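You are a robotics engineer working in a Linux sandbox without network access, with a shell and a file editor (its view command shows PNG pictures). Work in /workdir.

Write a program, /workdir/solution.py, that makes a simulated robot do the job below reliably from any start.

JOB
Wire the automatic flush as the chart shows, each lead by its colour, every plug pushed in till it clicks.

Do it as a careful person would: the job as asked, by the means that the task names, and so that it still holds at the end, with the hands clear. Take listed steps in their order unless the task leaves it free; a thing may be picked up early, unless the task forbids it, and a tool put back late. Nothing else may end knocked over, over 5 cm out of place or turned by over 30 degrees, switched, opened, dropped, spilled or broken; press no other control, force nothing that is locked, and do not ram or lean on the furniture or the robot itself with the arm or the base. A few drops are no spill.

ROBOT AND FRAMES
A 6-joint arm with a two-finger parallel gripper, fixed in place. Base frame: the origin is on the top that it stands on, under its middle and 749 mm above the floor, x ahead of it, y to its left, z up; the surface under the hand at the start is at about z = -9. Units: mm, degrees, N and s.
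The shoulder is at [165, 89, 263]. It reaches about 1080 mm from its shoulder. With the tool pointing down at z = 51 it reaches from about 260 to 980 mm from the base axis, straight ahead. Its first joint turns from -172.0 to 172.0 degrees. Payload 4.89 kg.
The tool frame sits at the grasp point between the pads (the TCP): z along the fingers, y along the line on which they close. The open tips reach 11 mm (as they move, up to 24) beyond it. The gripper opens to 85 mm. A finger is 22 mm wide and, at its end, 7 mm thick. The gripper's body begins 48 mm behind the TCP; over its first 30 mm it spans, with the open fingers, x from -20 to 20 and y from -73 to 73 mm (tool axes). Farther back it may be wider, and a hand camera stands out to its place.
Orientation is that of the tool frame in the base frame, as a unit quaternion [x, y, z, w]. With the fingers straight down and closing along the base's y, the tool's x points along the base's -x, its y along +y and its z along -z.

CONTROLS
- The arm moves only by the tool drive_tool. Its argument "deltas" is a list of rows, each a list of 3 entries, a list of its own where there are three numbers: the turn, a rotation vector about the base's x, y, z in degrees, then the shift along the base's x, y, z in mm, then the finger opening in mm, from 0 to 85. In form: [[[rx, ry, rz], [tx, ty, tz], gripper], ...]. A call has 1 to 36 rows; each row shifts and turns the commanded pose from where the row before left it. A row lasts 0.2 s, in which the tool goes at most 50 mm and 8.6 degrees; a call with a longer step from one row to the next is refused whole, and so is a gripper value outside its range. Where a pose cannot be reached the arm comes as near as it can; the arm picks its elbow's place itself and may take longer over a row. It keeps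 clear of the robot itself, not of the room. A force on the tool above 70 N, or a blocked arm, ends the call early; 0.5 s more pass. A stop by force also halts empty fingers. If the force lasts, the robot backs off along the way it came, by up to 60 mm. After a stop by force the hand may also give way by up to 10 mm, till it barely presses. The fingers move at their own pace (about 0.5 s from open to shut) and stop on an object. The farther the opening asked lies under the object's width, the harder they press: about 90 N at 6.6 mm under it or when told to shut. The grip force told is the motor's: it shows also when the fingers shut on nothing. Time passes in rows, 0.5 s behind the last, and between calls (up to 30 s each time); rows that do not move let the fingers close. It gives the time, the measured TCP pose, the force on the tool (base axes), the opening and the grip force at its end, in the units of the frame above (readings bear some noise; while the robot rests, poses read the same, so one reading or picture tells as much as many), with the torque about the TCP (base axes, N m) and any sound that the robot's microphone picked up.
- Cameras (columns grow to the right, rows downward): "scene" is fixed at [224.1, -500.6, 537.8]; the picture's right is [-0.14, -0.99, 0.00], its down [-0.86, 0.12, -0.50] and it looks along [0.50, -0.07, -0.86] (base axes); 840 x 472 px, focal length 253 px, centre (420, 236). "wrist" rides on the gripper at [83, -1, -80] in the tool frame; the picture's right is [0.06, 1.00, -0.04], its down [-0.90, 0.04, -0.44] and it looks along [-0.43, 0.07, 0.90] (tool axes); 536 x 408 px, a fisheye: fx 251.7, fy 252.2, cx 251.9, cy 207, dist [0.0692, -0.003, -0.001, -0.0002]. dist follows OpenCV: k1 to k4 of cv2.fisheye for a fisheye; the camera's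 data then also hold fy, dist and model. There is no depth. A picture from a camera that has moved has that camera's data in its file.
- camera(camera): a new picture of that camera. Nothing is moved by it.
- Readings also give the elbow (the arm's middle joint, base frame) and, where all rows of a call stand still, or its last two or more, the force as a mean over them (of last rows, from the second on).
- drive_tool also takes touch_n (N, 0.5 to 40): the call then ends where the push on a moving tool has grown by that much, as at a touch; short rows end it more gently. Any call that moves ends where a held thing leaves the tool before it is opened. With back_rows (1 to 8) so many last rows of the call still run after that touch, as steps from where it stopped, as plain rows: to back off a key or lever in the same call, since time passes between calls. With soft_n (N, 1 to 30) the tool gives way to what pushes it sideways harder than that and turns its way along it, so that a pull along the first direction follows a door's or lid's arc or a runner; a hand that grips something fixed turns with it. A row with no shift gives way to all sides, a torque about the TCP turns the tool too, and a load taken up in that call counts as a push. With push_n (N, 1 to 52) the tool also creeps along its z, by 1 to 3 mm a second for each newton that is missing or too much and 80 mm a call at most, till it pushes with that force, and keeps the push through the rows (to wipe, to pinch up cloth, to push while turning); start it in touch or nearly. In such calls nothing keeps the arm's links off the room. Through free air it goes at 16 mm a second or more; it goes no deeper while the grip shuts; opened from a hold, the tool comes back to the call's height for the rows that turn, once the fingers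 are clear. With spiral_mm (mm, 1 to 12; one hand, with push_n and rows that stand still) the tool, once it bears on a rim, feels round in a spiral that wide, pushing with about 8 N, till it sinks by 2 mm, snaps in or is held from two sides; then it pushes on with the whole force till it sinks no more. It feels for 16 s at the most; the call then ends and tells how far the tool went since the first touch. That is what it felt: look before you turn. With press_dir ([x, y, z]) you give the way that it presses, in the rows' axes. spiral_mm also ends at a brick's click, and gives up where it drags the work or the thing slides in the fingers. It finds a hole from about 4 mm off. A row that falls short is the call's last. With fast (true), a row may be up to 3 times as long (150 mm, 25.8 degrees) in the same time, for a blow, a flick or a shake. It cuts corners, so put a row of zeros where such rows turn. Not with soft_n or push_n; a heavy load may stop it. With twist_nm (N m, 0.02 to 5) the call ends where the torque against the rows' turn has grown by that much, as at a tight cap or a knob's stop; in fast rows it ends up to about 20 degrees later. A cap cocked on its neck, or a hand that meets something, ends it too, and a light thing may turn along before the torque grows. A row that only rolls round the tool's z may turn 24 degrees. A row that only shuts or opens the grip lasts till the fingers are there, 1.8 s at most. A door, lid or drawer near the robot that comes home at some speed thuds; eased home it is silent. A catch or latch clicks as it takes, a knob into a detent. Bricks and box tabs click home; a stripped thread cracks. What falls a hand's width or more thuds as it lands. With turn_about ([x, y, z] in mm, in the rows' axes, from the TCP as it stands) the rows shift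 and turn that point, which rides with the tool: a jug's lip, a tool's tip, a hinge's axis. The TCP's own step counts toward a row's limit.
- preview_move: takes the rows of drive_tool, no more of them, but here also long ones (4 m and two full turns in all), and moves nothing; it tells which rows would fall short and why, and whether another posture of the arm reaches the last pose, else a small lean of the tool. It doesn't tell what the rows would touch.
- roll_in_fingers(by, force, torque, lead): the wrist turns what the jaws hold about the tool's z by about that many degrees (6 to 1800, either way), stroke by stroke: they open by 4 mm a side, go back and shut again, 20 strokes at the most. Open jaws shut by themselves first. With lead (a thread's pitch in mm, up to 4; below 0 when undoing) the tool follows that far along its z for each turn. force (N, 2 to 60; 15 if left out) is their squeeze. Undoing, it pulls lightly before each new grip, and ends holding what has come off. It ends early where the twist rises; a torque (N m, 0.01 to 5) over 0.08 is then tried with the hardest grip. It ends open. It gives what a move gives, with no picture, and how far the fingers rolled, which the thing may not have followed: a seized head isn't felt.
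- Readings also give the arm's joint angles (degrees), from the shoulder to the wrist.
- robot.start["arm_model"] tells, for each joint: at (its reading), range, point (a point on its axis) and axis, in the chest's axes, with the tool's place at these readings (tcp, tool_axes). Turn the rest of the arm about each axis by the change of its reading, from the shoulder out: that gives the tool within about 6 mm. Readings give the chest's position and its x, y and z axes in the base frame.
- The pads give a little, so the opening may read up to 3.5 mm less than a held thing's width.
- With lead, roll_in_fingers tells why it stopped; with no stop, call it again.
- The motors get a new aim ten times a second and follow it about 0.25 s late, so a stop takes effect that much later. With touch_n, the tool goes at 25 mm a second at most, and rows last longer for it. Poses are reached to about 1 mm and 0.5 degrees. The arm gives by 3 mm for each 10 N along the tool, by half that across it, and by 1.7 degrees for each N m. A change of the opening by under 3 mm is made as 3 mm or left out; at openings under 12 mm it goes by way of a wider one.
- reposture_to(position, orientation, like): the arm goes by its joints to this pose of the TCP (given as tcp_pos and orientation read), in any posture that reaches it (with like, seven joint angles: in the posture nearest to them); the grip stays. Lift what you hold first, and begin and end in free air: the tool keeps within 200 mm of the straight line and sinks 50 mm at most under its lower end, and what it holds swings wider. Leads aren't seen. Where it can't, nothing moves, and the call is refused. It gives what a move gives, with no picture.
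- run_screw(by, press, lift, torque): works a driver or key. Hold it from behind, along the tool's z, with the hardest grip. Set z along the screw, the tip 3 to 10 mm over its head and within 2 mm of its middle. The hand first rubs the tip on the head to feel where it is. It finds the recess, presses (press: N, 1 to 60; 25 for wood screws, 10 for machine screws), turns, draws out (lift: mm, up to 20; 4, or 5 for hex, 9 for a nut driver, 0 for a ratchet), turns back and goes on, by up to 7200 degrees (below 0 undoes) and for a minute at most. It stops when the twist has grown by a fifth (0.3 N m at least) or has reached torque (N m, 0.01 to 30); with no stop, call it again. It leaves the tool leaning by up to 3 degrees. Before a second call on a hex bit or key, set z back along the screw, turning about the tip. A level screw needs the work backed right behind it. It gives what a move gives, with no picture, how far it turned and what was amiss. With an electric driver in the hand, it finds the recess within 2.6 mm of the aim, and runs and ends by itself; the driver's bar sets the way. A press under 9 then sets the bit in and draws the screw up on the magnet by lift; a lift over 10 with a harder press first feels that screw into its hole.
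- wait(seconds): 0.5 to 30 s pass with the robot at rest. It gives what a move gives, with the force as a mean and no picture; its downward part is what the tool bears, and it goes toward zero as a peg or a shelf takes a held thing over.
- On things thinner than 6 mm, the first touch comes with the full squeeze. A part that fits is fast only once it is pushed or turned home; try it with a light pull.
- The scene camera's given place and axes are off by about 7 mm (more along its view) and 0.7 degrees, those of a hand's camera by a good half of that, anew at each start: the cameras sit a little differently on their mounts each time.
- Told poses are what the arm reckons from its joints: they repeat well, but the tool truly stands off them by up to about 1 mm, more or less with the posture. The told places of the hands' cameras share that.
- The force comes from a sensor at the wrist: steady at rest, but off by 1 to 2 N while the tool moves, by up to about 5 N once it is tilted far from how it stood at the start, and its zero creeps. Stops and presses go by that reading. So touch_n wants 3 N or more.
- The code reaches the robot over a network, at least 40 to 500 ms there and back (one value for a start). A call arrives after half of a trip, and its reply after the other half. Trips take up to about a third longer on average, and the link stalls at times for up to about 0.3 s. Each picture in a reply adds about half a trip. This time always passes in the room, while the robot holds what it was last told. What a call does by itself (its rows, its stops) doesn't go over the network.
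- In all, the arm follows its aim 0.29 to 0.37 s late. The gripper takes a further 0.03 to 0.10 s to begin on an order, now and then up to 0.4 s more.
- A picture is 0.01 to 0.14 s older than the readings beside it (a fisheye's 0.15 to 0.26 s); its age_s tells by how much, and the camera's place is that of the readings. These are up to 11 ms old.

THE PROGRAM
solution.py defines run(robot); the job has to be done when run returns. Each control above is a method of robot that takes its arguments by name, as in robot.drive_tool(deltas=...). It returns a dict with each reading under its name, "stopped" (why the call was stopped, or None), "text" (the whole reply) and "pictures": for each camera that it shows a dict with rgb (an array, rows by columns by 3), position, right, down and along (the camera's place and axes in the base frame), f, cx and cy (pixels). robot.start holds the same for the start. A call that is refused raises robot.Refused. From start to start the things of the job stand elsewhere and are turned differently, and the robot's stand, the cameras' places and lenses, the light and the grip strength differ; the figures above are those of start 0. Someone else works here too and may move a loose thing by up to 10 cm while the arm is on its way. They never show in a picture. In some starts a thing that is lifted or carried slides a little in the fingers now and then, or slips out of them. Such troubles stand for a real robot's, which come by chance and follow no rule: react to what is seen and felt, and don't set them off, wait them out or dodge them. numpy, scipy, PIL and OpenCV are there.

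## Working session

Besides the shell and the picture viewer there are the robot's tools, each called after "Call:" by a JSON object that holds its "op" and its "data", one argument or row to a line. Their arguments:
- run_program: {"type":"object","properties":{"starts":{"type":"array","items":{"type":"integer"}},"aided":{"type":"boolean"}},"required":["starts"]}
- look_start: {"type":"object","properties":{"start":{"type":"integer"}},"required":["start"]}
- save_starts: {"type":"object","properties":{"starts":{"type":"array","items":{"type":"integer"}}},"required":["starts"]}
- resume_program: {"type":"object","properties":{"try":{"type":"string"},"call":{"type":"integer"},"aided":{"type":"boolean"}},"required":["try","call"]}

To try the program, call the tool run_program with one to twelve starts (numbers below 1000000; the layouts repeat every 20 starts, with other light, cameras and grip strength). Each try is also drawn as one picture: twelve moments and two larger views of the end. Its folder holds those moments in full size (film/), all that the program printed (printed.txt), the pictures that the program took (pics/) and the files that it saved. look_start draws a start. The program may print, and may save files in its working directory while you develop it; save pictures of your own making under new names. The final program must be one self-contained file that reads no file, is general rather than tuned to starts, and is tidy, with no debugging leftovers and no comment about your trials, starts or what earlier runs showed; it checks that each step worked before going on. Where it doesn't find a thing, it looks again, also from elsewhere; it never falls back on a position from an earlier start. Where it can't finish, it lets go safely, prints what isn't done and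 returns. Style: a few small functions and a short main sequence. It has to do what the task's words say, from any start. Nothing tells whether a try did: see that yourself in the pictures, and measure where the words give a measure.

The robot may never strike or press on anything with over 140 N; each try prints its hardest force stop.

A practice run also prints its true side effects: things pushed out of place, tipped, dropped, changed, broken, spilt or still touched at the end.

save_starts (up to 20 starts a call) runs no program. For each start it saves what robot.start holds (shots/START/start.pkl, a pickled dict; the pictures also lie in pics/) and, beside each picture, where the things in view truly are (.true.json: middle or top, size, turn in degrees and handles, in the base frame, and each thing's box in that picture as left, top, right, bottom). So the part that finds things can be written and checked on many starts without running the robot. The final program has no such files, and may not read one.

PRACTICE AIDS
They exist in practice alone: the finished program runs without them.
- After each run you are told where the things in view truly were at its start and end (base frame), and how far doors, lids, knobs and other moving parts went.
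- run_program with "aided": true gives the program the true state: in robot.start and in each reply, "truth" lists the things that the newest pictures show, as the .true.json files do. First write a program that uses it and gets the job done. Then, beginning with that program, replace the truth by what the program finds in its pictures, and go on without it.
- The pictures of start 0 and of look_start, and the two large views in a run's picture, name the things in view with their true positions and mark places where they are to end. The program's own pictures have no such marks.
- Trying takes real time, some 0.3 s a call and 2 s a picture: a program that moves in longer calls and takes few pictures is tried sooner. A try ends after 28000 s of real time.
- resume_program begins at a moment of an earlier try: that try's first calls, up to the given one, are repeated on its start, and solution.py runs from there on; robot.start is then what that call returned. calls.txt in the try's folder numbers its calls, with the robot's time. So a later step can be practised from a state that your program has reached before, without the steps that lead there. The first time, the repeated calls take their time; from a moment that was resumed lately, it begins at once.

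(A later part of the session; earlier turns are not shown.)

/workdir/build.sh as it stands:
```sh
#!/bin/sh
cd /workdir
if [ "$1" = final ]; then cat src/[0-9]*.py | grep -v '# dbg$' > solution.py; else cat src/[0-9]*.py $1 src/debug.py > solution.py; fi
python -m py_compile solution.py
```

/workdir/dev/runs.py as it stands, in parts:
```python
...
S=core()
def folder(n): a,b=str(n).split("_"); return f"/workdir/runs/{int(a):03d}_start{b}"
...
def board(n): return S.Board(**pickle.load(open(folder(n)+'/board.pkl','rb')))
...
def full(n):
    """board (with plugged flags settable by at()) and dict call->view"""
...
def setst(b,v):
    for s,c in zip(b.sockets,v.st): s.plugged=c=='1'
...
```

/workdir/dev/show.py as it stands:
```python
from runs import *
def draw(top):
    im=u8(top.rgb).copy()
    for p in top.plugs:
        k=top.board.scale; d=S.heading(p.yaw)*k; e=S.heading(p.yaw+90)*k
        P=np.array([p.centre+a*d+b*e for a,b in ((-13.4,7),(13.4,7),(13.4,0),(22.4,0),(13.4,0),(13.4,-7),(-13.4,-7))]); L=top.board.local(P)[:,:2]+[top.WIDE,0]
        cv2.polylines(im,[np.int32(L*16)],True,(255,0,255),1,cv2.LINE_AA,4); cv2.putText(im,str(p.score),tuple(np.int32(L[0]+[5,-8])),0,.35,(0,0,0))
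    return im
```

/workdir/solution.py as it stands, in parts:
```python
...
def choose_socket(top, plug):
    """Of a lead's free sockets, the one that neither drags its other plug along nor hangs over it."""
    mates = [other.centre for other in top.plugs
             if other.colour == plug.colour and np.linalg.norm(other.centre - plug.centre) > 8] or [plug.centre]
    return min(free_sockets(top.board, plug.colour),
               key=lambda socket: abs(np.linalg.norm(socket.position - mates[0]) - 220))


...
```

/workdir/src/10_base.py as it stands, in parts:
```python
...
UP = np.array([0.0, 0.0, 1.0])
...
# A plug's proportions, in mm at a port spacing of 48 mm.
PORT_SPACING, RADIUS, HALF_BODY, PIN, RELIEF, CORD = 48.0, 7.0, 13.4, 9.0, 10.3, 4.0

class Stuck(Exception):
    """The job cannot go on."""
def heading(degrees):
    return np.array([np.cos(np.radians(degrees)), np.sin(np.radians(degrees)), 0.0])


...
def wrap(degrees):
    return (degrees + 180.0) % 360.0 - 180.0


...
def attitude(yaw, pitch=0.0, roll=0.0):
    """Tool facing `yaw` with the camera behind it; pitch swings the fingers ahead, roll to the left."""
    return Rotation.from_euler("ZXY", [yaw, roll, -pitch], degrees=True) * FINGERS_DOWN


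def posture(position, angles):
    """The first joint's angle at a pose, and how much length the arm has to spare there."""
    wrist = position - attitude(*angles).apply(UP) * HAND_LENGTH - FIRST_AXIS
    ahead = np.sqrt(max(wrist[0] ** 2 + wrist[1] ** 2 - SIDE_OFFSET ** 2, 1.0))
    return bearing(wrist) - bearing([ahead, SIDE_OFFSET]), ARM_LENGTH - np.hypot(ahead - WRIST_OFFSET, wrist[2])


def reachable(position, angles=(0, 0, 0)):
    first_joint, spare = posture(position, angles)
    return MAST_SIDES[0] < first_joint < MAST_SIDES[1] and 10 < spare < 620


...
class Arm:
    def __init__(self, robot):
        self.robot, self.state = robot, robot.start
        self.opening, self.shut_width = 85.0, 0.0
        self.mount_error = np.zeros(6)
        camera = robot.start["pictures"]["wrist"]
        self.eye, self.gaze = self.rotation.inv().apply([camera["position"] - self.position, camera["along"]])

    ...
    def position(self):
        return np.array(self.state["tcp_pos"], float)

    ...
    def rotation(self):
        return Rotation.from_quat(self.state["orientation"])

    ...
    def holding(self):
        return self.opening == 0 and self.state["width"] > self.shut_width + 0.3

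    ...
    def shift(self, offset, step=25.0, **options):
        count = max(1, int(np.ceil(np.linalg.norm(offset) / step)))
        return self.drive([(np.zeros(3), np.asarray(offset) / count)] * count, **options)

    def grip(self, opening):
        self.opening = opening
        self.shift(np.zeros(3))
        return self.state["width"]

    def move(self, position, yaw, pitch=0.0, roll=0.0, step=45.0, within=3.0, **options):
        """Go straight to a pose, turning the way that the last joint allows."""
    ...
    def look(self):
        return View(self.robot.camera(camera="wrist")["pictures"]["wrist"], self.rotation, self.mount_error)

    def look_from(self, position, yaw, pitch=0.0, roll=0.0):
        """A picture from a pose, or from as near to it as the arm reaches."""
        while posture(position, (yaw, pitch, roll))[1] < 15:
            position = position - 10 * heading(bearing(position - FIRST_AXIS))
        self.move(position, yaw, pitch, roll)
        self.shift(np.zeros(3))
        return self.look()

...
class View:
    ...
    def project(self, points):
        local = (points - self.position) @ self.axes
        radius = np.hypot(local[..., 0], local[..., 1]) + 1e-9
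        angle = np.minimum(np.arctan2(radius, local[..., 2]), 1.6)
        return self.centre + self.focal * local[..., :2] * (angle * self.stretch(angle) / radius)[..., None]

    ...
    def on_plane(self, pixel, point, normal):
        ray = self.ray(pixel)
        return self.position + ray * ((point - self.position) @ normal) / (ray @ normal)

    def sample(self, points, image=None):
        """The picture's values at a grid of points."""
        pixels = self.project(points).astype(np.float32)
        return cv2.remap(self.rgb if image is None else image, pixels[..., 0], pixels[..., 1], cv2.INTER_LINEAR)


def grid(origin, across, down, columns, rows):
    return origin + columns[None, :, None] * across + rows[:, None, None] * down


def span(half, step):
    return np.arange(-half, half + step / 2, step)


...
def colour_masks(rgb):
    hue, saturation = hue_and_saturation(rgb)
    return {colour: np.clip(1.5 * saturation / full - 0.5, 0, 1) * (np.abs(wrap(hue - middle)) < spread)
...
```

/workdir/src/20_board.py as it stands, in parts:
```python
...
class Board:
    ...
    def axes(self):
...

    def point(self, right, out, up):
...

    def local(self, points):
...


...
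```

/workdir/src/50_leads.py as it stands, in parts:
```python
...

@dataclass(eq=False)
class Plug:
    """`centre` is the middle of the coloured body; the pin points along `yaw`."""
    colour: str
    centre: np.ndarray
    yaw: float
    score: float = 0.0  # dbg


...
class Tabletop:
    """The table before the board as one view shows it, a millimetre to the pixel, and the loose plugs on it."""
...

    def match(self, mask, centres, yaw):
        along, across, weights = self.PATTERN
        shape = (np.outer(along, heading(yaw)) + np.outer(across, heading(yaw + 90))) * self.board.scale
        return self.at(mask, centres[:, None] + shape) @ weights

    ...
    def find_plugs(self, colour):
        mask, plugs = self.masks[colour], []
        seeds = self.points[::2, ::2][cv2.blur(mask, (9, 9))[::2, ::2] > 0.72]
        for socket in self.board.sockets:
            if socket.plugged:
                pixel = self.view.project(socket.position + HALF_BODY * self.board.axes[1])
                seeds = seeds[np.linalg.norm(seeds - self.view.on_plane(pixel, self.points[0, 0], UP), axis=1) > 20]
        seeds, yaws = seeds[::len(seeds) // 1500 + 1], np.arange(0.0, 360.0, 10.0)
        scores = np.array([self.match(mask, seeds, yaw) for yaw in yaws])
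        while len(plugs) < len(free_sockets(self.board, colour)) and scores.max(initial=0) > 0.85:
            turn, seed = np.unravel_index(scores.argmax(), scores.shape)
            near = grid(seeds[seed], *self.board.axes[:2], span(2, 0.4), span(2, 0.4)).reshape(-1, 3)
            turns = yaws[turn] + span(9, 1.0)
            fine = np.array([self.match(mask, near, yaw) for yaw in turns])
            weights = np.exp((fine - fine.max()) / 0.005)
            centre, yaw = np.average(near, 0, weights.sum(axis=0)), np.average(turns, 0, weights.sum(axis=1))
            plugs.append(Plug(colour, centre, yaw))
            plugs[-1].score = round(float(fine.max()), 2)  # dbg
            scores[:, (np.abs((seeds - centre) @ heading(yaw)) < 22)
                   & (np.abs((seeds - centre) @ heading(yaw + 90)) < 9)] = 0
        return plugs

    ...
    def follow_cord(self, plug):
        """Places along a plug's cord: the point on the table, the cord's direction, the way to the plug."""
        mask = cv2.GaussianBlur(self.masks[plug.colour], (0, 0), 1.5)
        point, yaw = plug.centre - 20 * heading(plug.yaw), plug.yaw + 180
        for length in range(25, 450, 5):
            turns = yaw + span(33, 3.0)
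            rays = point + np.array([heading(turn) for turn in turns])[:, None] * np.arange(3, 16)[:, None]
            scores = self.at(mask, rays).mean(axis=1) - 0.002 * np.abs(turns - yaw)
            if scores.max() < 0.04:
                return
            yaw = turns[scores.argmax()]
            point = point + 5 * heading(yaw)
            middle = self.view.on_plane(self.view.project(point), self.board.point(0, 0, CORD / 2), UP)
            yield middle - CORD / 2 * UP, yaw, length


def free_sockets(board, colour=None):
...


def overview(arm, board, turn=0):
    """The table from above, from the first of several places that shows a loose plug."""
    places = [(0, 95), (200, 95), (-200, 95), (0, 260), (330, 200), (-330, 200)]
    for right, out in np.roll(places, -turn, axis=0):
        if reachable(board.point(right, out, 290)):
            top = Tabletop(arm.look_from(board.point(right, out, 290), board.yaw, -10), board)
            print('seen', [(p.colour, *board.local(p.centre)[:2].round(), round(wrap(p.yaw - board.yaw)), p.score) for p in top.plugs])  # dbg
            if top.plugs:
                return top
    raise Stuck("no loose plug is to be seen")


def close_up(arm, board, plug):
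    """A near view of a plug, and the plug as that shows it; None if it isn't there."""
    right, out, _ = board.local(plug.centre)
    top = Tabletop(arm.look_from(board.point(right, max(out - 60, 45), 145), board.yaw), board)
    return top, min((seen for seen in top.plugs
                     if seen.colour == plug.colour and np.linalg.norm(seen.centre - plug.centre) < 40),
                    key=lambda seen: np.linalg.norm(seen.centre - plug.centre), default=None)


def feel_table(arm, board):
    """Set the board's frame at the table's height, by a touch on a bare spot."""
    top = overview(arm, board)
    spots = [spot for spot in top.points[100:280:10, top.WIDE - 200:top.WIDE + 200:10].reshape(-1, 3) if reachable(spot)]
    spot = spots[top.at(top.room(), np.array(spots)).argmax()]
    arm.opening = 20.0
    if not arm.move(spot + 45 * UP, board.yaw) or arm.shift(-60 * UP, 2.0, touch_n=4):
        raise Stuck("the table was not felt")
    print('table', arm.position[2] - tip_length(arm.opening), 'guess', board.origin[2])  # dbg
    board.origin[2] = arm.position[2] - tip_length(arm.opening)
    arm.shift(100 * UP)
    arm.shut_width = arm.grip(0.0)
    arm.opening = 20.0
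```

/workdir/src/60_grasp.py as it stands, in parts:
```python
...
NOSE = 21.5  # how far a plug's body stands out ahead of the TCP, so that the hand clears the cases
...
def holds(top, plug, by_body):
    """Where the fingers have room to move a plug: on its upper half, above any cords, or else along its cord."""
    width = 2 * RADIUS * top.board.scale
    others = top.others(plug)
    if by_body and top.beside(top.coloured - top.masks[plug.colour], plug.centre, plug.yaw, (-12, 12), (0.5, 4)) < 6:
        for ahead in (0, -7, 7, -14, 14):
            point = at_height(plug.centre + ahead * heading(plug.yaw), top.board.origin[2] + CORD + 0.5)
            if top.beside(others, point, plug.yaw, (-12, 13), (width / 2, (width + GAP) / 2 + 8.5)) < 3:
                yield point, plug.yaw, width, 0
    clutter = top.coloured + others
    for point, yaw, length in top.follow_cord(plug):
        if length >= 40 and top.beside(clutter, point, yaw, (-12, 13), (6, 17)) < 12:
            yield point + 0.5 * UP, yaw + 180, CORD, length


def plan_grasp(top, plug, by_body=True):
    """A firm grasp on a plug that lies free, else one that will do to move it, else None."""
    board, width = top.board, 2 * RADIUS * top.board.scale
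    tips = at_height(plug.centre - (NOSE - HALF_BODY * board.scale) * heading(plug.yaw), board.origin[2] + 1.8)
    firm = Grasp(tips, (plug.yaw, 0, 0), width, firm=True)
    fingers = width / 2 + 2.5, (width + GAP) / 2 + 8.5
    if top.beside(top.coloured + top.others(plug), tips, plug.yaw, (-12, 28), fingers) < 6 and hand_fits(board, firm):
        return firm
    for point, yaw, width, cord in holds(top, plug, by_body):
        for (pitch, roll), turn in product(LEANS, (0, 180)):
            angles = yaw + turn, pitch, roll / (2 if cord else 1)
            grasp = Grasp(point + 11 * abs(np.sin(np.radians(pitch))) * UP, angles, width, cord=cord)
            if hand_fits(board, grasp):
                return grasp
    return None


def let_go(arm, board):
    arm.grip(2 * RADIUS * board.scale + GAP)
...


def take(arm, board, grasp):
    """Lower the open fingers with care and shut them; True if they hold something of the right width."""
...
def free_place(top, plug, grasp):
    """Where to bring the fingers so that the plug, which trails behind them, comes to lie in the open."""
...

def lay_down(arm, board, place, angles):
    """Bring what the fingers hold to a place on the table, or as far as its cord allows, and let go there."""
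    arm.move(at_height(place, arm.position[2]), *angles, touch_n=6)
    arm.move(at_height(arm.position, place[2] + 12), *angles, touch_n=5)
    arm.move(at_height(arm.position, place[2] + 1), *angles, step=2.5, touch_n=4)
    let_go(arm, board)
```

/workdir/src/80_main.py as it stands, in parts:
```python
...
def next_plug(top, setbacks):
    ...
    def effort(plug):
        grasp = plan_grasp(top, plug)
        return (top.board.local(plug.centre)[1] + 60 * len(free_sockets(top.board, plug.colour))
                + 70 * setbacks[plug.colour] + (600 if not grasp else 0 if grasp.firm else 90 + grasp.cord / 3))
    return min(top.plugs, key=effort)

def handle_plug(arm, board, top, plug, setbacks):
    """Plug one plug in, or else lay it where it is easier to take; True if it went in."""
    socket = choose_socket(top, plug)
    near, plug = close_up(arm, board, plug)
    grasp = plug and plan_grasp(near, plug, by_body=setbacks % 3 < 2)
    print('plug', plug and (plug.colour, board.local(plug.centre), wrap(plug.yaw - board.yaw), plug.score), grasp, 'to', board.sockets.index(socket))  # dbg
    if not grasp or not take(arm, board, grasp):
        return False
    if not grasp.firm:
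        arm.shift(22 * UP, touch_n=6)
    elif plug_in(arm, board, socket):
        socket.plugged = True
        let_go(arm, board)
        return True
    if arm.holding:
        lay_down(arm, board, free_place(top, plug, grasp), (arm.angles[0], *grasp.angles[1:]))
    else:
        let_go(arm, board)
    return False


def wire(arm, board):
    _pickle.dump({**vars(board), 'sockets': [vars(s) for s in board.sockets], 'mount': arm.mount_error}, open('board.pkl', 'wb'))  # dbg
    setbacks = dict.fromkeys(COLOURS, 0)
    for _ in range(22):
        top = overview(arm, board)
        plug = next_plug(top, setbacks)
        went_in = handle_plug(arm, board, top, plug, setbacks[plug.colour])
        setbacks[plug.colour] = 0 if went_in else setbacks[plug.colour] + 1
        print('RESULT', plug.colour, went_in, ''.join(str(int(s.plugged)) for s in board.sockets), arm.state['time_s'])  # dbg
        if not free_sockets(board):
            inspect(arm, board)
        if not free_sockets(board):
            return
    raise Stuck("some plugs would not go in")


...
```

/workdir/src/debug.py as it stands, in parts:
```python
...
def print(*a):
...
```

View /workdir/pics/a.jpg

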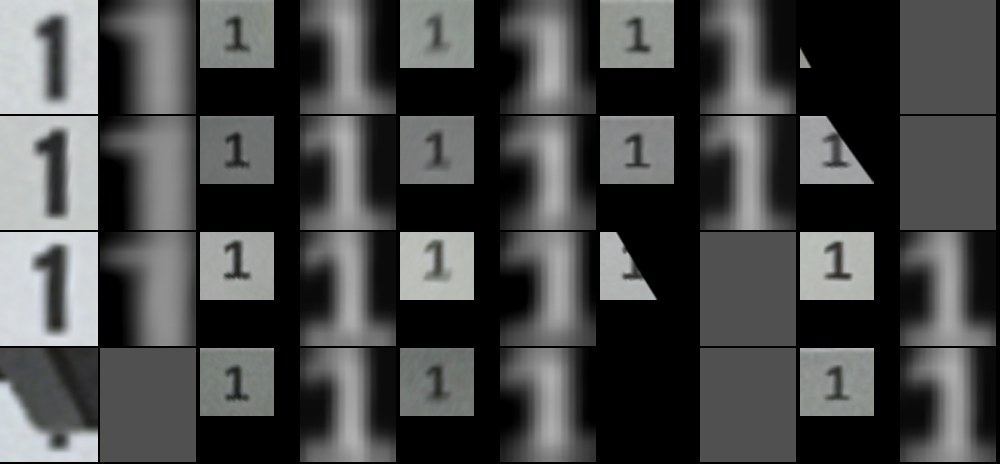

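```bash
cd /workdir && python - <<'E'
s=open('src/10_base.py').read()
s=s.replace("- 33.5)","- 32.7)").replace("48.0, 7.0, 13.4,","48.0, 7.0, 13.0,")
open('src/10_base.py','w').write(s)

s=open('src/50_leads.py').read()
s=s.replace("    score: float = 0.0  # dbg\n","    likeness: float\n")
s=s.replace('''            if socket.plugged:
                pixel = self.view.project(socket.position + HALF_BODY * self.board.axes[1])
                seeds = seeds[np.linalg.norm(seeds - self.view.on_plane(pixel, self.points[0, 0], UP), axis=1) > 20]
''','''            if socket.plugged and socket.colour == colour:
                hidden = self.flatten(socket.position + out * self.board.axes[1])
                seeds = seeds[np.linalg.norm(seeds - hidden, axis=1) > 14]
''').replace("        for socket in self.board.sockets:\n            if socket.plugged and socket.colour","        for socket, out in product(self.board.sockets, range(0, 60, 8)):\n            if socket.plugged and socket.colour")
s=s.replace('''    def match(self''','''    def flatten(self, point, height=RADIUS):
        """The point just above the table that is in line with the camera and a given one."""
        return self.view.on_plane(self.view.project(point), self.board.point(0, 0, height), UP)

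    def match(self''')
s=s.replace('''            middle = self.view.on_plane(self.view.project(point), self.board.point(0, 0, CORD / 2), UP)
            yield middle - CORD / 2 * UP, yaw, length''','''            yield self.flatten(point, CORD / 2) - CORD / 2 * UP, yaw, length''')
s=s.replace('''Plug(colour, centre, yaw))
            plugs[-1].score = round(float(fine.max()), 2)  # dbg
''','''Plug(colour, centre, yaw, fine.max()))
''')
i=s.index('def overview'); j=s.index('def close_up')
s=s[:i]+'''def overview(arm, board, turn=0):
    """The table from above, from the first of several places that shows a loose plug plainly."""
    places, tops = [(0, 120), (0, 280), (220, 140), (-220, 140), (380, 240), (-380, 240)], []
    for right, out in np.roll(places, -turn, axis=0):
        if reachable(board.point(right, out, 330)):
            tops.append(Tabletop(arm.look_from(board.point(right, out, 330), board.yaw, -10), board))
            print('seen', [(p.colour, *board.local(p.centre)[:2].round(), round(wrap(p.yaw - board.yaw)), round(p.likeness, 2)) for p in tops[-1].plugs])  # dbg
            if any(plug.likeness > PLAIN for plug in tops[-1].plugs):
                return tops[-1]
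    if not any(top.plugs for top in tops):
        raise Stuck("no loose plug is to be seen")
    return max(tops, key=lambda top: max((plug.likeness for plug in top.plugs), default=-1))


'''+s[j:]
s=s.replace("@dataclass(eq=False)\nclass Plug","PLAIN = 1.1  # the likeness from which on a plug's outline is beyond doubt\n\n\n@dataclass(eq=False)\nclass Plug")
open('src/50_leads.py','w').write(s)

s=open('src/60_grasp.py').read()
s=s.replace("board.origin[2] + 1.8)","board.origin[2] + 1.6)").replace("point + 0.5 * UP, yaw + 180","point + 0.3 * UP, yaw + 180")
open('src/60_grasp.py','w').write(s)
s=open('dev/show.py').read().replace("str(p.score)","'%.2f'%p.likeness"); open('dev/show.py','w').write(s)
E
cat > src/70_insert.py <<'E'
# ---------------------------------------------------------------- plugging in

STIFFNESS = 3.0  # newtons for each millimetre that the arm is told to go into something
HARDEST_PUSH = 56.0
AIMS = ((0, 0), (0, 2.7), (0, -2.7), (2.7, 0), (-2.7, 0))


def facing(board, socket):
    """The tool's angles at a socket, with the least roll about the plug's axis at which the arm reaches it."""
    def spare(angles):
        return min(40, posture(socket.position - attitude(*angles).apply([-NOSE, 0, 19]), angles)[1])
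    return max(((board.yaw, 0, roll) for roll in sorted(range(-40, 41, 5), key=abs)), key=spare)


def body_end(view, colour, rim, forward):
    """How far ahead of `rim` the top of a plug's body ends; None if no such plug shows there."""
    steps = span(16, 0.25)
    rgb = view.sample(grid(rim, forward, np.cross(UP, forward), steps, span(1.5, 0.5))).mean(axis=0, keepdims=True)
    tint = ndimage.gaussian_filter1d(rgb[0] / (rgb[0].sum(axis=1, keepdims=True) + 0.02), 2, axis=0)
    if colour_masks(rgb)[colour][0, :16].mean() < 0.5:
        return None
    change = np.linalg.norm(tint - tint[:16].mean(axis=0), axis=1)
    return steps[np.argmax(change > 0.4 * np.linalg.norm(tint[:16].mean(axis=0) - 1 / 3))]


def carry(arm, board, goal, angles):
    """Lift the plug, draw it away from the board and bring it to a pose, stopping if its cord catches."""
    right, out, _ = board.local(arm.position)
    start, height = arm.angles, board.local(goal)[2]
    return (arm.move(board.point(right, out, height), *start, touch_n=8)
            and (out > 100 or arm.move(board.point(right, 110, height), *start, touch_n=8))
            and arm.move(goal, *angles, touch_n=8) and arm.holding)


def push_home(arm, board):
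    """Push straight in until the plug clicks or proves to be off the hole, then ease off; True if it clicked."""
    forward, rest = heading(board.yaw), arm.force
    arm.shift(20 * forward, 2.0, touch_n=4)
    touched, clicked, push = arm.position, arm.heard_click, 0.0
    for _ in range(14):
        way = (arm.position - touched) @ forward
        if clicked or not arm.holding or way > PIN + 4 or push > (HARDEST_PUSH if way > 0.9 else 16):
            break
        arm.shift(2.6 * forward, 1.4)
        clicked, push = arm.heard_click, (rest - arm.force) @ forward
    if clicked:
        arm.shift(1.5 * forward)
    print('push', clicked, 'force', ((rest - arm.force) @ forward).round(1), 'touch', board.local(touched), 'end', board.local(arm.position))  # dbg
    arm.shift(-forward * max(0.0, (rest - arm.force) @ forward - 2) / STIFFNESS, 4.0)
    return clicked or arm.heard_click


def insert(arm, board, seat, angles):
    """Offer the held plug to the socket, round about its middle if need be; True if it clicked home."""
    outward = board.axes[1]
    for aside, up in AIMS:
        if not (arm.holding and arm.move(seat + (aside, 17, up) @ board.axes, *angles, within=1.0, touch_n=25)):
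            break
        if push_home(arm, board):
            return True
        arm.shift(outward * (17 - (arm.position - seat) @ outward), 4.0)
    arm.shift(10 * outward + 18 * UP, touch_n=8)
    arm.shift(70 * outward, touch_n=8)
    return False


def plug_in(arm, board, socket):
    """Carry the plug just taken to a socket, see that it still sits right in the fingers, and insert it."""
    depth = arm.position[2] - board.origin[2] - RADIUS * board.scale
    angles, outward = facing(board, socket), board.axes[1]
    seat = socket.position - attitude(*angles).apply([-NOSE, 0, depth])
    if not carry(arm, board, seat + 90 * outward + 18 * UP, angles):
        return False
    rim = arm.position + arm.rotation.apply([-NOSE, 0, depth - RADIUS * board.scale])
    slid = body_end(arm.look(), socket.colour, rim, -outward)
    print('nose', slid, 'depth', depth, 'roll', angles[2], 'seat', board.local(seat))  # dbg
    return (slid is not None and abs(slid) < 4.5 and arm.move(seat + 19 * outward + 18 * UP, *angles, touch_n=8)
            and insert(arm, board, seat, angles))


def choose_socket(top, plug):
    """Of a lead's free sockets, the one that neither drags its other plug along nor hangs over it."""
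    mates = [other.centre for other in top.plugs if other.colour == plug.colour and other is not plug] or [plug.centre]
    return min(free_sockets(top.board, plug.colour),
               key=lambda socket: abs(np.linalg.norm(socket.position - mates[0]) - 220))


def inspect(arm, board):
    """Look at the sockets pair by pair; how far each one's plug stands out, or None where it is gone."""
    gaps = {}
    for pair in zip(board.sockets[::2], board.sockets[1::2]):
        view = arm.look_from((pair[0].position + pair[1].position) / 2 + (0, 70, 95) @ board.axes, board.yaw)
        for socket in pair:
            end = body_end(view, socket.colour, socket.position + RADIUS * board.scale * UP, heading(board.yaw))
            gaps[socket] = None if end is None else -end
    print('gaps', list(gaps.values()))  # dbg
    return gaps


E
python - <<'E'
s=open('/workdir/src/80_main.py').read()
i=s.index('def handle_plug'); j=s.index('def wire')
s=s[:i]+'''def handle_plug(arm, board, top, plug, setbacks):
    """Plug one plug in, or else lay it where it is easier to take; True if it went in."""
    socket, by_body = choose_socket(top, plug), setbacks % 3 < 2
    near, seen = close_up(arm, board, plug)
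    grasp = seen and (plan_grasp(near, seen, by_body) or plan_grasp(top, plug, by_body))
    print('plug', seen and (seen.colour, board.local(seen.centre)[:2], wrap(seen.yaw - board.yaw), int(100 * seen.likeness)), grasp and (grasp.angles[1:], grasp.firm, grasp.cord), 'to', board.sockets.index(socket))  # dbg
    if not grasp or not take(arm, board, grasp):
        return False
    if not grasp.firm:
        arm.shift(22 * UP, touch_n=6)
    elif plug_in(arm, board, socket):
        socket.plugged = True
    if arm.holding and not socket.plugged:
        lay_down(arm, free_place(top, plug, grasp), (arm.angles[0], *grasp.angles[1:]))
    let_go(arm, board)
    return socket.plugged


'''+s[j:]
s=s.replace("+ 70 * setbacks[plug.colour] +","+ 70 * setbacks[plug.colour] + 200 * (plug.likeness < PLAIN)\n                +")
open('/workdir/src/80_main.py','w').write(s)
s=open('/workdir/src/60_grasp.py').read()
s=s.replace("def lay_down(arm, board, place","def lay_down(arm, place").replace("step=2.5, touch_n=4)\n    let_go(arm, board)\n","step=2.5, touch_n=4)\n").replace("Bring what the fingers hold to a place on the table, or as far as its cord allows, and let go there.","Bring what the fingers hold over a place, or as far as its cord allows, and lower it to the table.")
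open('/workdir/src/60_grasp.py','w').write(s)
E
./build.sh; cd dev; cat > t7.py <<'E'
from show import *
import re
for n in ('10_43','10_44','10_45'):
    b,V=full(n); out=[]
    L=open(folder(n)+'/log.txt').read()
    for k,nose,depth in re.findall(r'(\d+) PIC.*\n## nose (\S+) depth (\S+)',L):
        v=V[int(k)]; rim=np.array(v.rec['state']['tcp_pos'])+v.tool.apply([-21.5,0,float(depth)+.8-7*b.scale])
        out.append((float(nose),[(c[0],S.body_end(v,c,rim,S.heading(b.yaw))) for c in S.COLOURS if S.body_end(v,c,rim,S.heading(b.yaw)) is not None]))
    print(out)
    v=list(V.values())[-1]; print([S.body_end(v,s.colour,s.position+7*b.scale*S.UP,S.heading(b.yaw)) for s in b.sockets])
    for v in list(V.values())[-2:]:
        setst(b,v); t=S.Tabletop(v,b); print([(p.colour,b.local(p.centre),p.likeness,S.plan_grasp(t,p)) for p in t.plugs][:1])
E
python t7.py; grep -h "feel_table/grip" ../runs/010_*/log.txt | cut -c1-150;  grep -h "take/grip" ../runs/010_start44/log.txt | awk '{print $1,$NF}' | tr '\n' ';'
```

```text
[(18.75, [('g', -2.5)]), (20.0, [('g', -1.25)]), (19.5, [('y', -1.75)]), (19.0, [('y', -2.25)]), (20.0, [('b', -1.0)]), (19.25, [('r', -1.75)]), (19.5, [('r', -1.75)])]
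[None, None, -1.0, -0.75, -1.0, None, -0.25, -1.0]
[('blue', array([91.57,  8.7 ,  6.78]), 1.239426310809419, None)]
[('blue', array([90.55,  9.17,  6.78]), 1.2953927643394545, None)]
[(19.5, [('b', -1.75)]), (19.0, [('b', -2.5)]), (19.25, [('y', -2.0)]), (19.5, [('y', -2.0)]), (18.0, [('g', -3.25)]), (19.5, [('g', -1.5)]), (19.25, [('r', -2.0)])]
[None, -1.0, -1.0, -1.0, -0.5, -0.75, -0.25, None]
[]
[]
[(19.5, [('g', -1.25)]), (19.5, [('y', -1.75)]), (20.5, [('y', -1.0)]), (19.75, [('b', -1.5)]), (20.5, [('g', -0.75)]), (20.0, [('r', -1.25)]), (19.0, [('g', -2.0)]), (19.75, [('g', -1.25)]), (19.25, [('g', -2.0)]), (21.0, [('y', -0.5)]), (19.0, [('g', -2.25)]), (20.0, [('b', -1.0)]), (19.75, [('y', -1.75)]), (17.75, [('g', -16.0)])]
[None, None, None, None, None, None, None, None]
[('red', array([-194.75,  256.67,    6.71]), 1.1429530255339322, Grasp(tips=array([  83.09, -356.89,   -0.22]), angles=(358.81923973856783, 0, 0.0), width=4.0, firm=False, cord=40))]
[('red', array([-178.1 ,  262.92,    6.71]), 1.2008639483506869, Grasp(tips=array([  78.69, -386.59,   -0.22]), angles=(372.3085512922548, 0, 0.0), width=4.0, firm=False, cord=40))]
48 feel_table/grip/shift 67.1 [587.8, -171.9, 115.0] q7 53.9 F [0.49, -0.29, -0.46] w 0.0  
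48 feel_table/grip/shift 71.4 [220.4, -427.4, 122.7] q7 -80.8 F [-0.52, 0.3, 0.43] w 0.0  
48 feel_table/grip/shift 63.2 [532.7, 89.2, 117.9] q7 44.2 F [0.03, -0.52, -0.86] w 0.0  
48 feel_table/grip/shift 63.9 [170.4, -445.2, 122.9] q7 -92.0 F [-0.12, 0.62, -0.43] w 0.0  
59 1.7;76 14.9;93 14.9;121 14.9;138 14.5;156 14.9;195 14.9;223 1.3;240 14.9;267 14.5;294 14.9;311 14.9;338 14.9;372 0.7;389 0.0;402 0.0;415 0.3;428 0.0;441 0.0;454 0.7;471 0.0;484 0.0;
```

```bash
cd /workdir && python - <<'E'
s=open('src/10_base.py').read()
s=s.replace("self.opening, self.shut_width = 85.0, 0.0","self.opening = 85.0").replace("self.shut_width + 0.3","0.2")
open('src/10_base.py','w').write(s)
s=open('src/50_leads.py').read()
s=s.replace("    arm.shut_width = arm.grip(0.0)\n    arm.opening = 20.0\n","")
open('src/50_leads.py','w').write(s)
s=open('src/70_insert.py').read()
i=s.index("    tint = ndi"); j=s.index("def carry")
s=s[:i]+'''    if colour_masks(rgb)[colour][0, :16].mean() < 0.4:
        return None
    tint = rgb[0] / (rgb[0].sum(axis=1, keepdims=True) + 1e-6) - 1 / 3
    body = np.median(tint[:32], axis=0)
    return steps[np.cumsum(np.clip(tint @ body / (body @ body) - 0.6, -0.3, 0.15)).argmax()]


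'''+s[j:]
open('src/70_insert.py','w').write(s)
E
./build.sh; cd dev; python t7.py | cut -c1-420 | grep -v Grasp
```

```text
[(18.75, [('g', -2.5)]), (20.0, [('g', -1.25)]), (19.5, [('y', -2.0)]), (19.0, [('y', -2.5)]), (20.0, [('b', -1.25)]), (19.25, [('r', -2.0)]), (19.5, [('r', -1.75)])]
[None, None, -1.25, -1.0, -1.25, None, -0.5, -1.25]
[('blue', array([91.57,  8.7 ,  6.78]), 1.239426310809419, None)]
[('blue', array([90.55,  9.17,  6.78]), 1.2953927643394545, None)]
[(19.5, [('b', -2.0)]), (19.0, [('b', -2.75)]), (19.25, [('y', -2.25)]), (19.5, [('y', -2.0)]), (18.0, [('g', -3.25)]), (19.5, [('g', -1.75)]), (19.25, [('r', -2.25)])]
[None, -1.25, -1.25, -1.25, -0.75, -1.0, -0.5, None]
[]
[]
[(19.5, [('g', -1.75)]), (19.5, [('y', -2.0)]), (20.5, [('y', -1.25)]), (19.75, [('b', -1.75)]), (20.5, [('g', -0.75)]), (20.0, [('r', -1.5)]), (19.0, [('g', -2.25)]), (19.75, [('g', -1.5)]), (19.25, [('g', -2.25)]), (21.0, [('y', -0.5)]), (19.0, [('g', -2.25)]), (20.0, [('b', -1.25)]), (19.75, [('y', -1.75)]), (17.75, [('g', -3.0)])]
[None, None, None, None, None, None, None, None]
```

Call:
{"op": "run_program", "data": {
  "starts": [40,41,43,45,47,49,53,55],
  "aided": true
}}

```text
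start 40: the program ran to its end; ended at 898 s after 557 calls; force stops 0; side effects: none; picture: runs/011_start40/film.png
truly, at the start (base frame, mm): yellow lead middle [425.0, -259.0, -6.0]; yellow plug middle [571.0, -254.0, -2.0], turned -98.0 degrees; yellow plug middle [563.0, -305.0, -2.0], turned 81.0 degrees; red lead middle [839.0, -68.0, -6.0]; red plug middle [723.0, -91.0, -2.0], turned -72.0 degrees; red plug middle [693.0, -143.0, -2.0], turned -59.0 degrees; green lead middle [831.0, -187.0, -6.0]; green plug middle [673.0, -179.0, -2.0], turned -82.0 degrees; green plug middle [720.0, -279.0, -2.0], turned -85.0 degrees; blue lead middle [306.0, -193.0, -5.0]; blue plug middle [432.0, -158.0, -2.0], turned -124.0 degrees; blue plug middle [455.0, -256.0, -2.0], turned 90.0 degrees; wiring chart middle [517.0, -591.0, 115.0], turned 179.0 degrees
truly, at the end (base frame, mm): yellow lead middle [655.0, -245.0, 12.0]; yellow plug middle [612.0, -368.0, 40.0], turned -168.0 degrees; yellow plug middle [746.0, -358.0, 40.0], turned -41.0 degrees; red lead middle [722.0, -247.0, 15.0]; red plug middle [566.0, -372.0, 40.0], turned 175.0 degrees; red plug middle [896.0, -348.0, 40.0], turned 174.0 degrees; green lead middle [601.0, -206.0, 4.0]; green plug middle [519.0, -375.0, 40.0], turned -35.0 degrees; green plug middle [727.0, -292.0, -2.0], turned -6.0 degrees; blue lead middle [338.0, -310.0, 14.0]; blue plug middle [338.0, -388.0, 40.0], turned -177.0 degrees; blue plug middle [472.0, -379.0, 40.0], turned -164.0 degrees; wiring chart middle [517.0, -591.0, 115.0], turned 179.0 degrees; carton of cable ties middle [1086.0, -482.0, 45.0], turned 121.0 degrees

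start 41: the program ran to its end; ended at 787 s after 415 calls; force stops 1, the hardest at 95 N; side effects: none; picture: runs/011_start41/film.png
truly, at the start (base frame, mm): yellow lead middle [420.0, -316.0, -5.0]; yellow plug middle [537.0, -238.0, -1.0], turned -67.0 degrees; yellow plug middle [577.0, -334.0, -1.0], turned 88.0 degrees; red lead middle [750.0, -110.0, -5.0]; red plug middle [588.0, -82.0, -1.0], turned 81.0 degrees; red plug middle [635.0, -170.0, -1.0], turned -84.0 degrees; green lead middle [791.0, -230.0, -5.0]; green plug middle [677.0, -225.0, -1.0], turned 149.0 degrees; green plug middle [643.0, -290.0, -1.0], turned 95.0 degrees; blue lead middle [340.0, -181.0, -5.0]; blue plug middle [505.0, -179.0, -1.0], turned 115.0 degrees; blue plug middle [430.0, -186.0, -1.0], turned -68.0 degrees; wiring chart middle [650.0, -596.0, 128.0], turned -170.0 degrees
truly, at the end (base frame, mm): yellow lead middle [638.0, -214.0, 13.0]; yellow plug middle [767.0, -323.0, 40.0], turned -149.0 degrees; yellow plug middle [632.0, -337.0, 40.0], turned -2.0 degrees; red lead middle [761.0, -269.0, 26.0]; red plug middle [587.0, -342.0, 40.0], turned 23.0 degrees; green lead middle [385.0, -272.0, 25.0]; green plug middle [541.0, -346.0, 40.0], turned 179.0 degrees; green plug middle [211.0, -380.0, 40.0], turned 25.0 degrees; blue lead middle [410.0, -222.0, 17.0]; blue plug middle [496.0, -352.0, 40.0], turned 5.0 degrees; blue plug middle [360.0, -366.0, 40.0], turned -15.0 degrees; carton of fuses middle [113.0, -597.0, 13.0], turned 180.0 degrees

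start 43: the program ran to its end; ended at 634 s after 349 calls; force stops 0; side effects: none; picture: runs/011_start43/film.png
truly, at the start (base frame, mm): yellow lead middle [81.0, -628.0, 1.0]; yellow plug middle [141.0, -499.0, 5.0], turned -63.0 degrees; yellow plug middle [244.0, -602.0, 5.0], turned -93.0 degrees; red lead middle [94.0, -314.0, 1.0]; red plug middle [72.0, -467.0, 5.0], turned 21.0 degrees; red plug middle [124.0, -441.0, 5.0], turned -13.0 degrees; green lead middle [335.0, -313.0, 1.0]; green plug middle [311.0, -392.0, 5.0], turned -2.0 degrees; green plug middle [295.0, -483.0, 5.0], turned 134.0 degrees; blue lead middle [295.0, -775.0, 1.0]; blue plug middle [257.0, -635.0, 5.0], turned -159.0 degrees; blue plug middle [351.0, -634.0, 5.0], turned -10.0 degrees; wiring chart middle [594.0, -476.0, 127.0], turned -87.0 degrees
truly, at the end (base frame, mm): yellow lead middle [234.0, -402.0, 18.0]; yellow plug middle [377.0, -338.0, 47.0], turned -92.0 degrees; yellow plug middle [364.0, -473.0, 47.0], turned -88.0 degrees; red lead middle [324.0, -335.0, 39.0]; red plug middle [360.0, -519.0, 47.0], turned 87.0 degrees; green lead middle [298.0, -725.0, 19.0]; green plug middle [355.0, -565.0, 47.0], turned 90.0 degrees; green plug middle [322.0, -895.0, 47.0], turned 84.0 degrees; blue lead middle [326.0, -776.0, 15.0]; blue plug middle [337.0, -746.0, 47.0], turned 84.0 degrees; blue plug middle [354.0, -632.0, 5.0], turned 174.0 degrees; wiring chart middle [594.0, -476.0, 127.0], turned -87.0 degrees

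start 45: the program ran to its end; ended at 710 s after 452 calls; force stops 0; side effects: none; picture: runs/011_start45/film.png
truly, at the start (base frame, mm): yellow lead middle [172.0, -681.0, 2.0]; yellow plug middle [183.0, -535.0, 6.0], turned -9.0 degrees; yellow plug middle [260.0, -561.0, 6.0], turned 152.0 degrees; red lead middle [170.0, -233.0, 2.0]; red plug middle [148.0, -358.0, 6.0], turned -157.0 degrees; red plug middle [250.0, -380.0, 6.0], turned -157.0 degrees; green lead middle [316.0, -336.0, 2.0]; green plug middle [277.0, -431.0, 6.0], turned -165.0 degrees; green plug middle [285.0, -505.0, 6.0], turned 161.0 degrees; blue lead middle [335.0, -842.0, 3.0]; blue plug middle [334.0, -691.0, 6.0], turned -53.0 degrees; blue plug middle [332.0, -719.0, 6.0], turned 18.0 degrees; wiring chart middle [618.0, -524.0, 137.0], turned -92.0 degrees
truly, at the end (base frame, mm): yellow lead middle [230.0, -424.0, 19.0]; yellow plug middle [368.0, -355.0, 47.0], turned -82.0 degrees; yellow plug middle [366.0, -491.0, 47.0], turned 59.0 degrees; red lead middle [279.0, -369.0, 34.0]; red plug middle [372.0, -205.0, 47.0], turned -99.0 degrees; red plug middle [365.0, -537.0, 48.0], turned 75.0 degrees; green lead middle [251.0, -743.0, 17.0]; green plug middle [357.0, -914.0, 47.0], turned 89.0 degrees; green plug middle [364.0, -583.0, 47.0], turned -115.0 degrees; blue lead middle [204.0, -626.0, 10.0]; blue plug middle [363.0, -629.0, 48.0], turned -151.0 degrees; blue plug middle [235.0, -474.0, 6.0], turned -46.0 degrees; wiring chart middle [618.0, -524.0, 137.0], turned -92.0 degrees

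start 47: the program ran to its end; ended at 691 s after 364 calls; force stops 0; side effects: none; picture: runs/011_start47/film.png
truly, at the start (base frame, mm): yellow lead middle [188.0, -709.0, -6.0]; yellow plug middle [84.0, -614.0, -2.0], turned -126.0 degrees; yellow plug middle [183.0, -550.0, -2.0], turned 12.0 degrees; red lead middle [204.0, -328.0, -6.0]; red plug middle [130.0, -425.0, -2.0], turned -179.0 degrees; red plug middle [180.0, -488.0, -2.0], turned -45.0 degrees; green lead middle [271.0, -411.0, -5.0]; green plug middle [284.0, -487.0, -2.0], turned 38.0 degrees; green plug middle [250.0, -589.0, -2.0], turned -179.0 degrees; blue lead middle [209.0, -833.0, -5.0]; blue plug middle [259.0, -706.0, -2.0], turned -62.0 degrees; blue plug middle [346.0, -750.0, -2.0], turned -35.0 degrees; carton of cable ties middle [607.0, -61.0, 50.0], turned -80.0 degrees; wiring chart middle [608.0, -543.0, 122.0], turned -90.0 degrees
truly, at the end (base frame, mm): yellow lead middle [252.0, -438.0, 7.0]; yellow plug middle [360.0, -472.0, 41.0], turned 153.0 degrees; yellow plug middle [362.0, -339.0, 41.0], turned 90.0 degrees; red lead middle [295.0, -358.0, 8.0]; red plug middle [360.0, -520.0, 41.0], turned -145.0 degrees; green lead middle [277.0, -687.0, 25.0]; green plug middle [354.0, -899.0, 41.0], turned 83.0 degrees; green plug middle [359.0, -568.0, 40.0], turned -119.0 degrees; blue lead middle [221.0, -680.0, 11.0]; blue plug middle [358.0, -616.0, 41.0], turned -88.0 degrees; blue plug middle [357.0, -749.0, 41.0], turned 86.0 degrees; carton of fuses middle [549.0, -1019.0, 12.0], turned -128.0 degrees; wiring chart middle [608.0, -543.0, 122.0], turned -90.0 degrees

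start 49: the program ran to its end; ended at 574 s after 341 calls; force stops 0; side effects: none; picture: runs/011_start49/film.png
truly, at the start (base frame, mm): yellow lead middle [214.0, -603.0, 2.0]; yellow plug middle [191.0, -451.0, 7.0], turned 6.0 degrees; yellow plug middle [272.0, -472.0, 7.0], turned -17.0 degrees; red lead middle [110.0, -431.0, 2.0]; red plug middle [57.0, -575.0, 7.0], turned 151.0 degrees; red plug middle [112.0, -565.0, 7.0], turned -23.0 degrees; green lead middle [329.0, -395.0, 2.0]; green plug middle [294.0, -530.0, 7.0], turned 175.0 degrees; green plug middle [308.0, -541.0, 7.0], turned -16.0 degrees; blue lead middle [256.0, -779.0, 2.0]; blue plug middle [315.0, -642.0, 7.0], turned 139.0 degrees; blue plug middle [332.0, -676.0, 7.0], turned -172.0 degrees; wiring chart middle [609.0, -594.0, 126.0], turned -90.0 degrees
truly, at the end (base frame, mm): yellow lead middle [236.0, -407.0, 22.0]; yellow plug middle [361.0, -466.0, 50.0], turned -90.0 degrees; yellow plug middle [365.0, -334.0, 50.0], turned -54.0 degrees; red lead middle [280.0, -324.0, 36.0]; red plug middle [370.0, -184.0, 50.0], turned -95.0 degrees; red plug middle [359.0, -514.0, 50.0], turned -99.0 degrees; green lead middle [267.0, -725.0, 26.0]; green plug middle [358.0, -564.0, 50.0], turned 91.0 degrees; green plug middle [347.0, -894.0, 50.0], turned 85.0 degrees; blue lead middle [315.0, -712.0, 18.0]; blue plug middle [356.0, -612.0, 50.0], turned -99.0 degrees; blue plug middle [352.0, -744.0, 50.0], turned -107.0 degrees; carton of fuses middle [535.0, -1058.0, 73.0], turned -144.0 degrees; wiring chart middle [609.0, -594.0, 126.0], turned -90.0 degrees

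start 53: the program ran to its end; ended at 631 s after 368 calls; force stops 0; side effects: none; picture: runs/011_start53/film.png
truly, at the start (base frame, mm): yellow lead middle [448.0, -267.0, -3.0]; yellow plug middle [550.0, -162.0, 1.0], turned -161.0 degrees; yellow plug middle [581.0, -204.0, 1.0], turned 125.0 degrees; red lead middle [744.0, -52.0, -4.0]; red plug middle [613.0, -118.0, 1.0], turned 117.0 degrees; red plug middle [627.0, -129.0, 1.0], turned 117.0 degrees; green lead middle [917.0, -302.0, -4.0]; green plug middle [767.0, -329.0, 1.0], turned 87.0 degrees; blue lead middle [425.0, -222.0, -2.0]; blue plug middle [562.0, -277.0, 0.0], turned 60.0 degrees; blue plug middle [520.0, -322.0, 1.0], turned 73.0 degrees
truly, at the end (base frame, mm): yellow lead middle [611.0, -252.0, 28.0]; yellow plug middle [770.0, -324.0, 44.0], turned -171.0 degrees; yellow plug middle [639.0, -329.0, 44.0], turned -156.0 degrees; red lead middle [781.0, -250.0, 24.0]; red plug middle [590.0, -331.0, 44.0], turned 162.0 degrees; green lead middle [405.0, -261.0, 27.0]; green plug middle [541.0, -333.0, 44.0], turned 119.0 degrees; green plug middle [211.0, -345.0, 44.0], turned 3.0 degrees; blue lead middle [463.0, -232.0, 19.0]; blue plug middle [361.0, -339.0, 44.0], turned 0.0 degrees; blue plug middle [492.0, -334.0, 44.0], turned -174.0 degrees; wiring chart middle [503.0, -535.0, 119.0], turned -178.0 degrees; carton of fuses middle [84.0, -526.0, 16.0], turned -122.0 degrees

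start 55: the program ran to its end; ended at 699 s after 357 calls; force stops 0; side effects: none; picture: runs/011_start55/film.png
truly, at the start (base frame, mm): yellow lead middle [58.0, -672.0, -2.0]; yellow plug middle [112.0, -529.0, 2.0], turned -26.0 degrees; yellow plug middle [188.0, -603.0, 2.0], turned 119.0 degrees; red lead middle [178.0, -324.0, -2.0]; red plug middle [180.0, -473.0, 2.0], turned 0.0 degrees; red plug middle [122.0, -443.0, 1.0], turned -179.0 degrees; green lead middle [261.0, -375.0, -2.0]; green plug middle [246.0, -542.0, 2.0], turned 18.0 degrees; green plug middle [299.0, -481.0, 2.0], turned 170.0 degrees; blue lead middle [293.0, -785.0, -2.0]; blue plug middle [328.0, -664.0, 2.0], turned 171.0 degrees; blue plug middle [350.0, -643.0, 2.0], turned 4.0 degrees; wiring chart middle [607.0, -498.0, 127.0], turned -99.0 degrees
truly, at the end (base frame, mm): yellow lead middle [266.0, -379.0, 22.0]; yellow plug middle [371.0, -448.0, 43.0], turned 46.0 degrees; red lead middle [320.0, -313.0, 21.0]; red plug middle [367.0, -494.0, 43.0], turned 128.0 degrees; green lead middle [235.0, -693.0, 16.0]; green plug middle [334.0, -870.0, 43.0], turned 93.0 degrees; green plug middle [363.0, -540.0, 43.0], turned -111.0 degrees; blue lead middle [315.0, -647.0, 14.0]; blue plug middle [359.0, -586.0, 44.0], turned 90.0 degrees; blue plug middle [347.0, -721.0, 43.0], turned -76.0 degrees; carton of fuses middle [576.0, -1027.0, 19.0], turned -129.0 degrees; wiring chart middle [607.0, -498.0, 127.0], turned -99.0 degrees
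```

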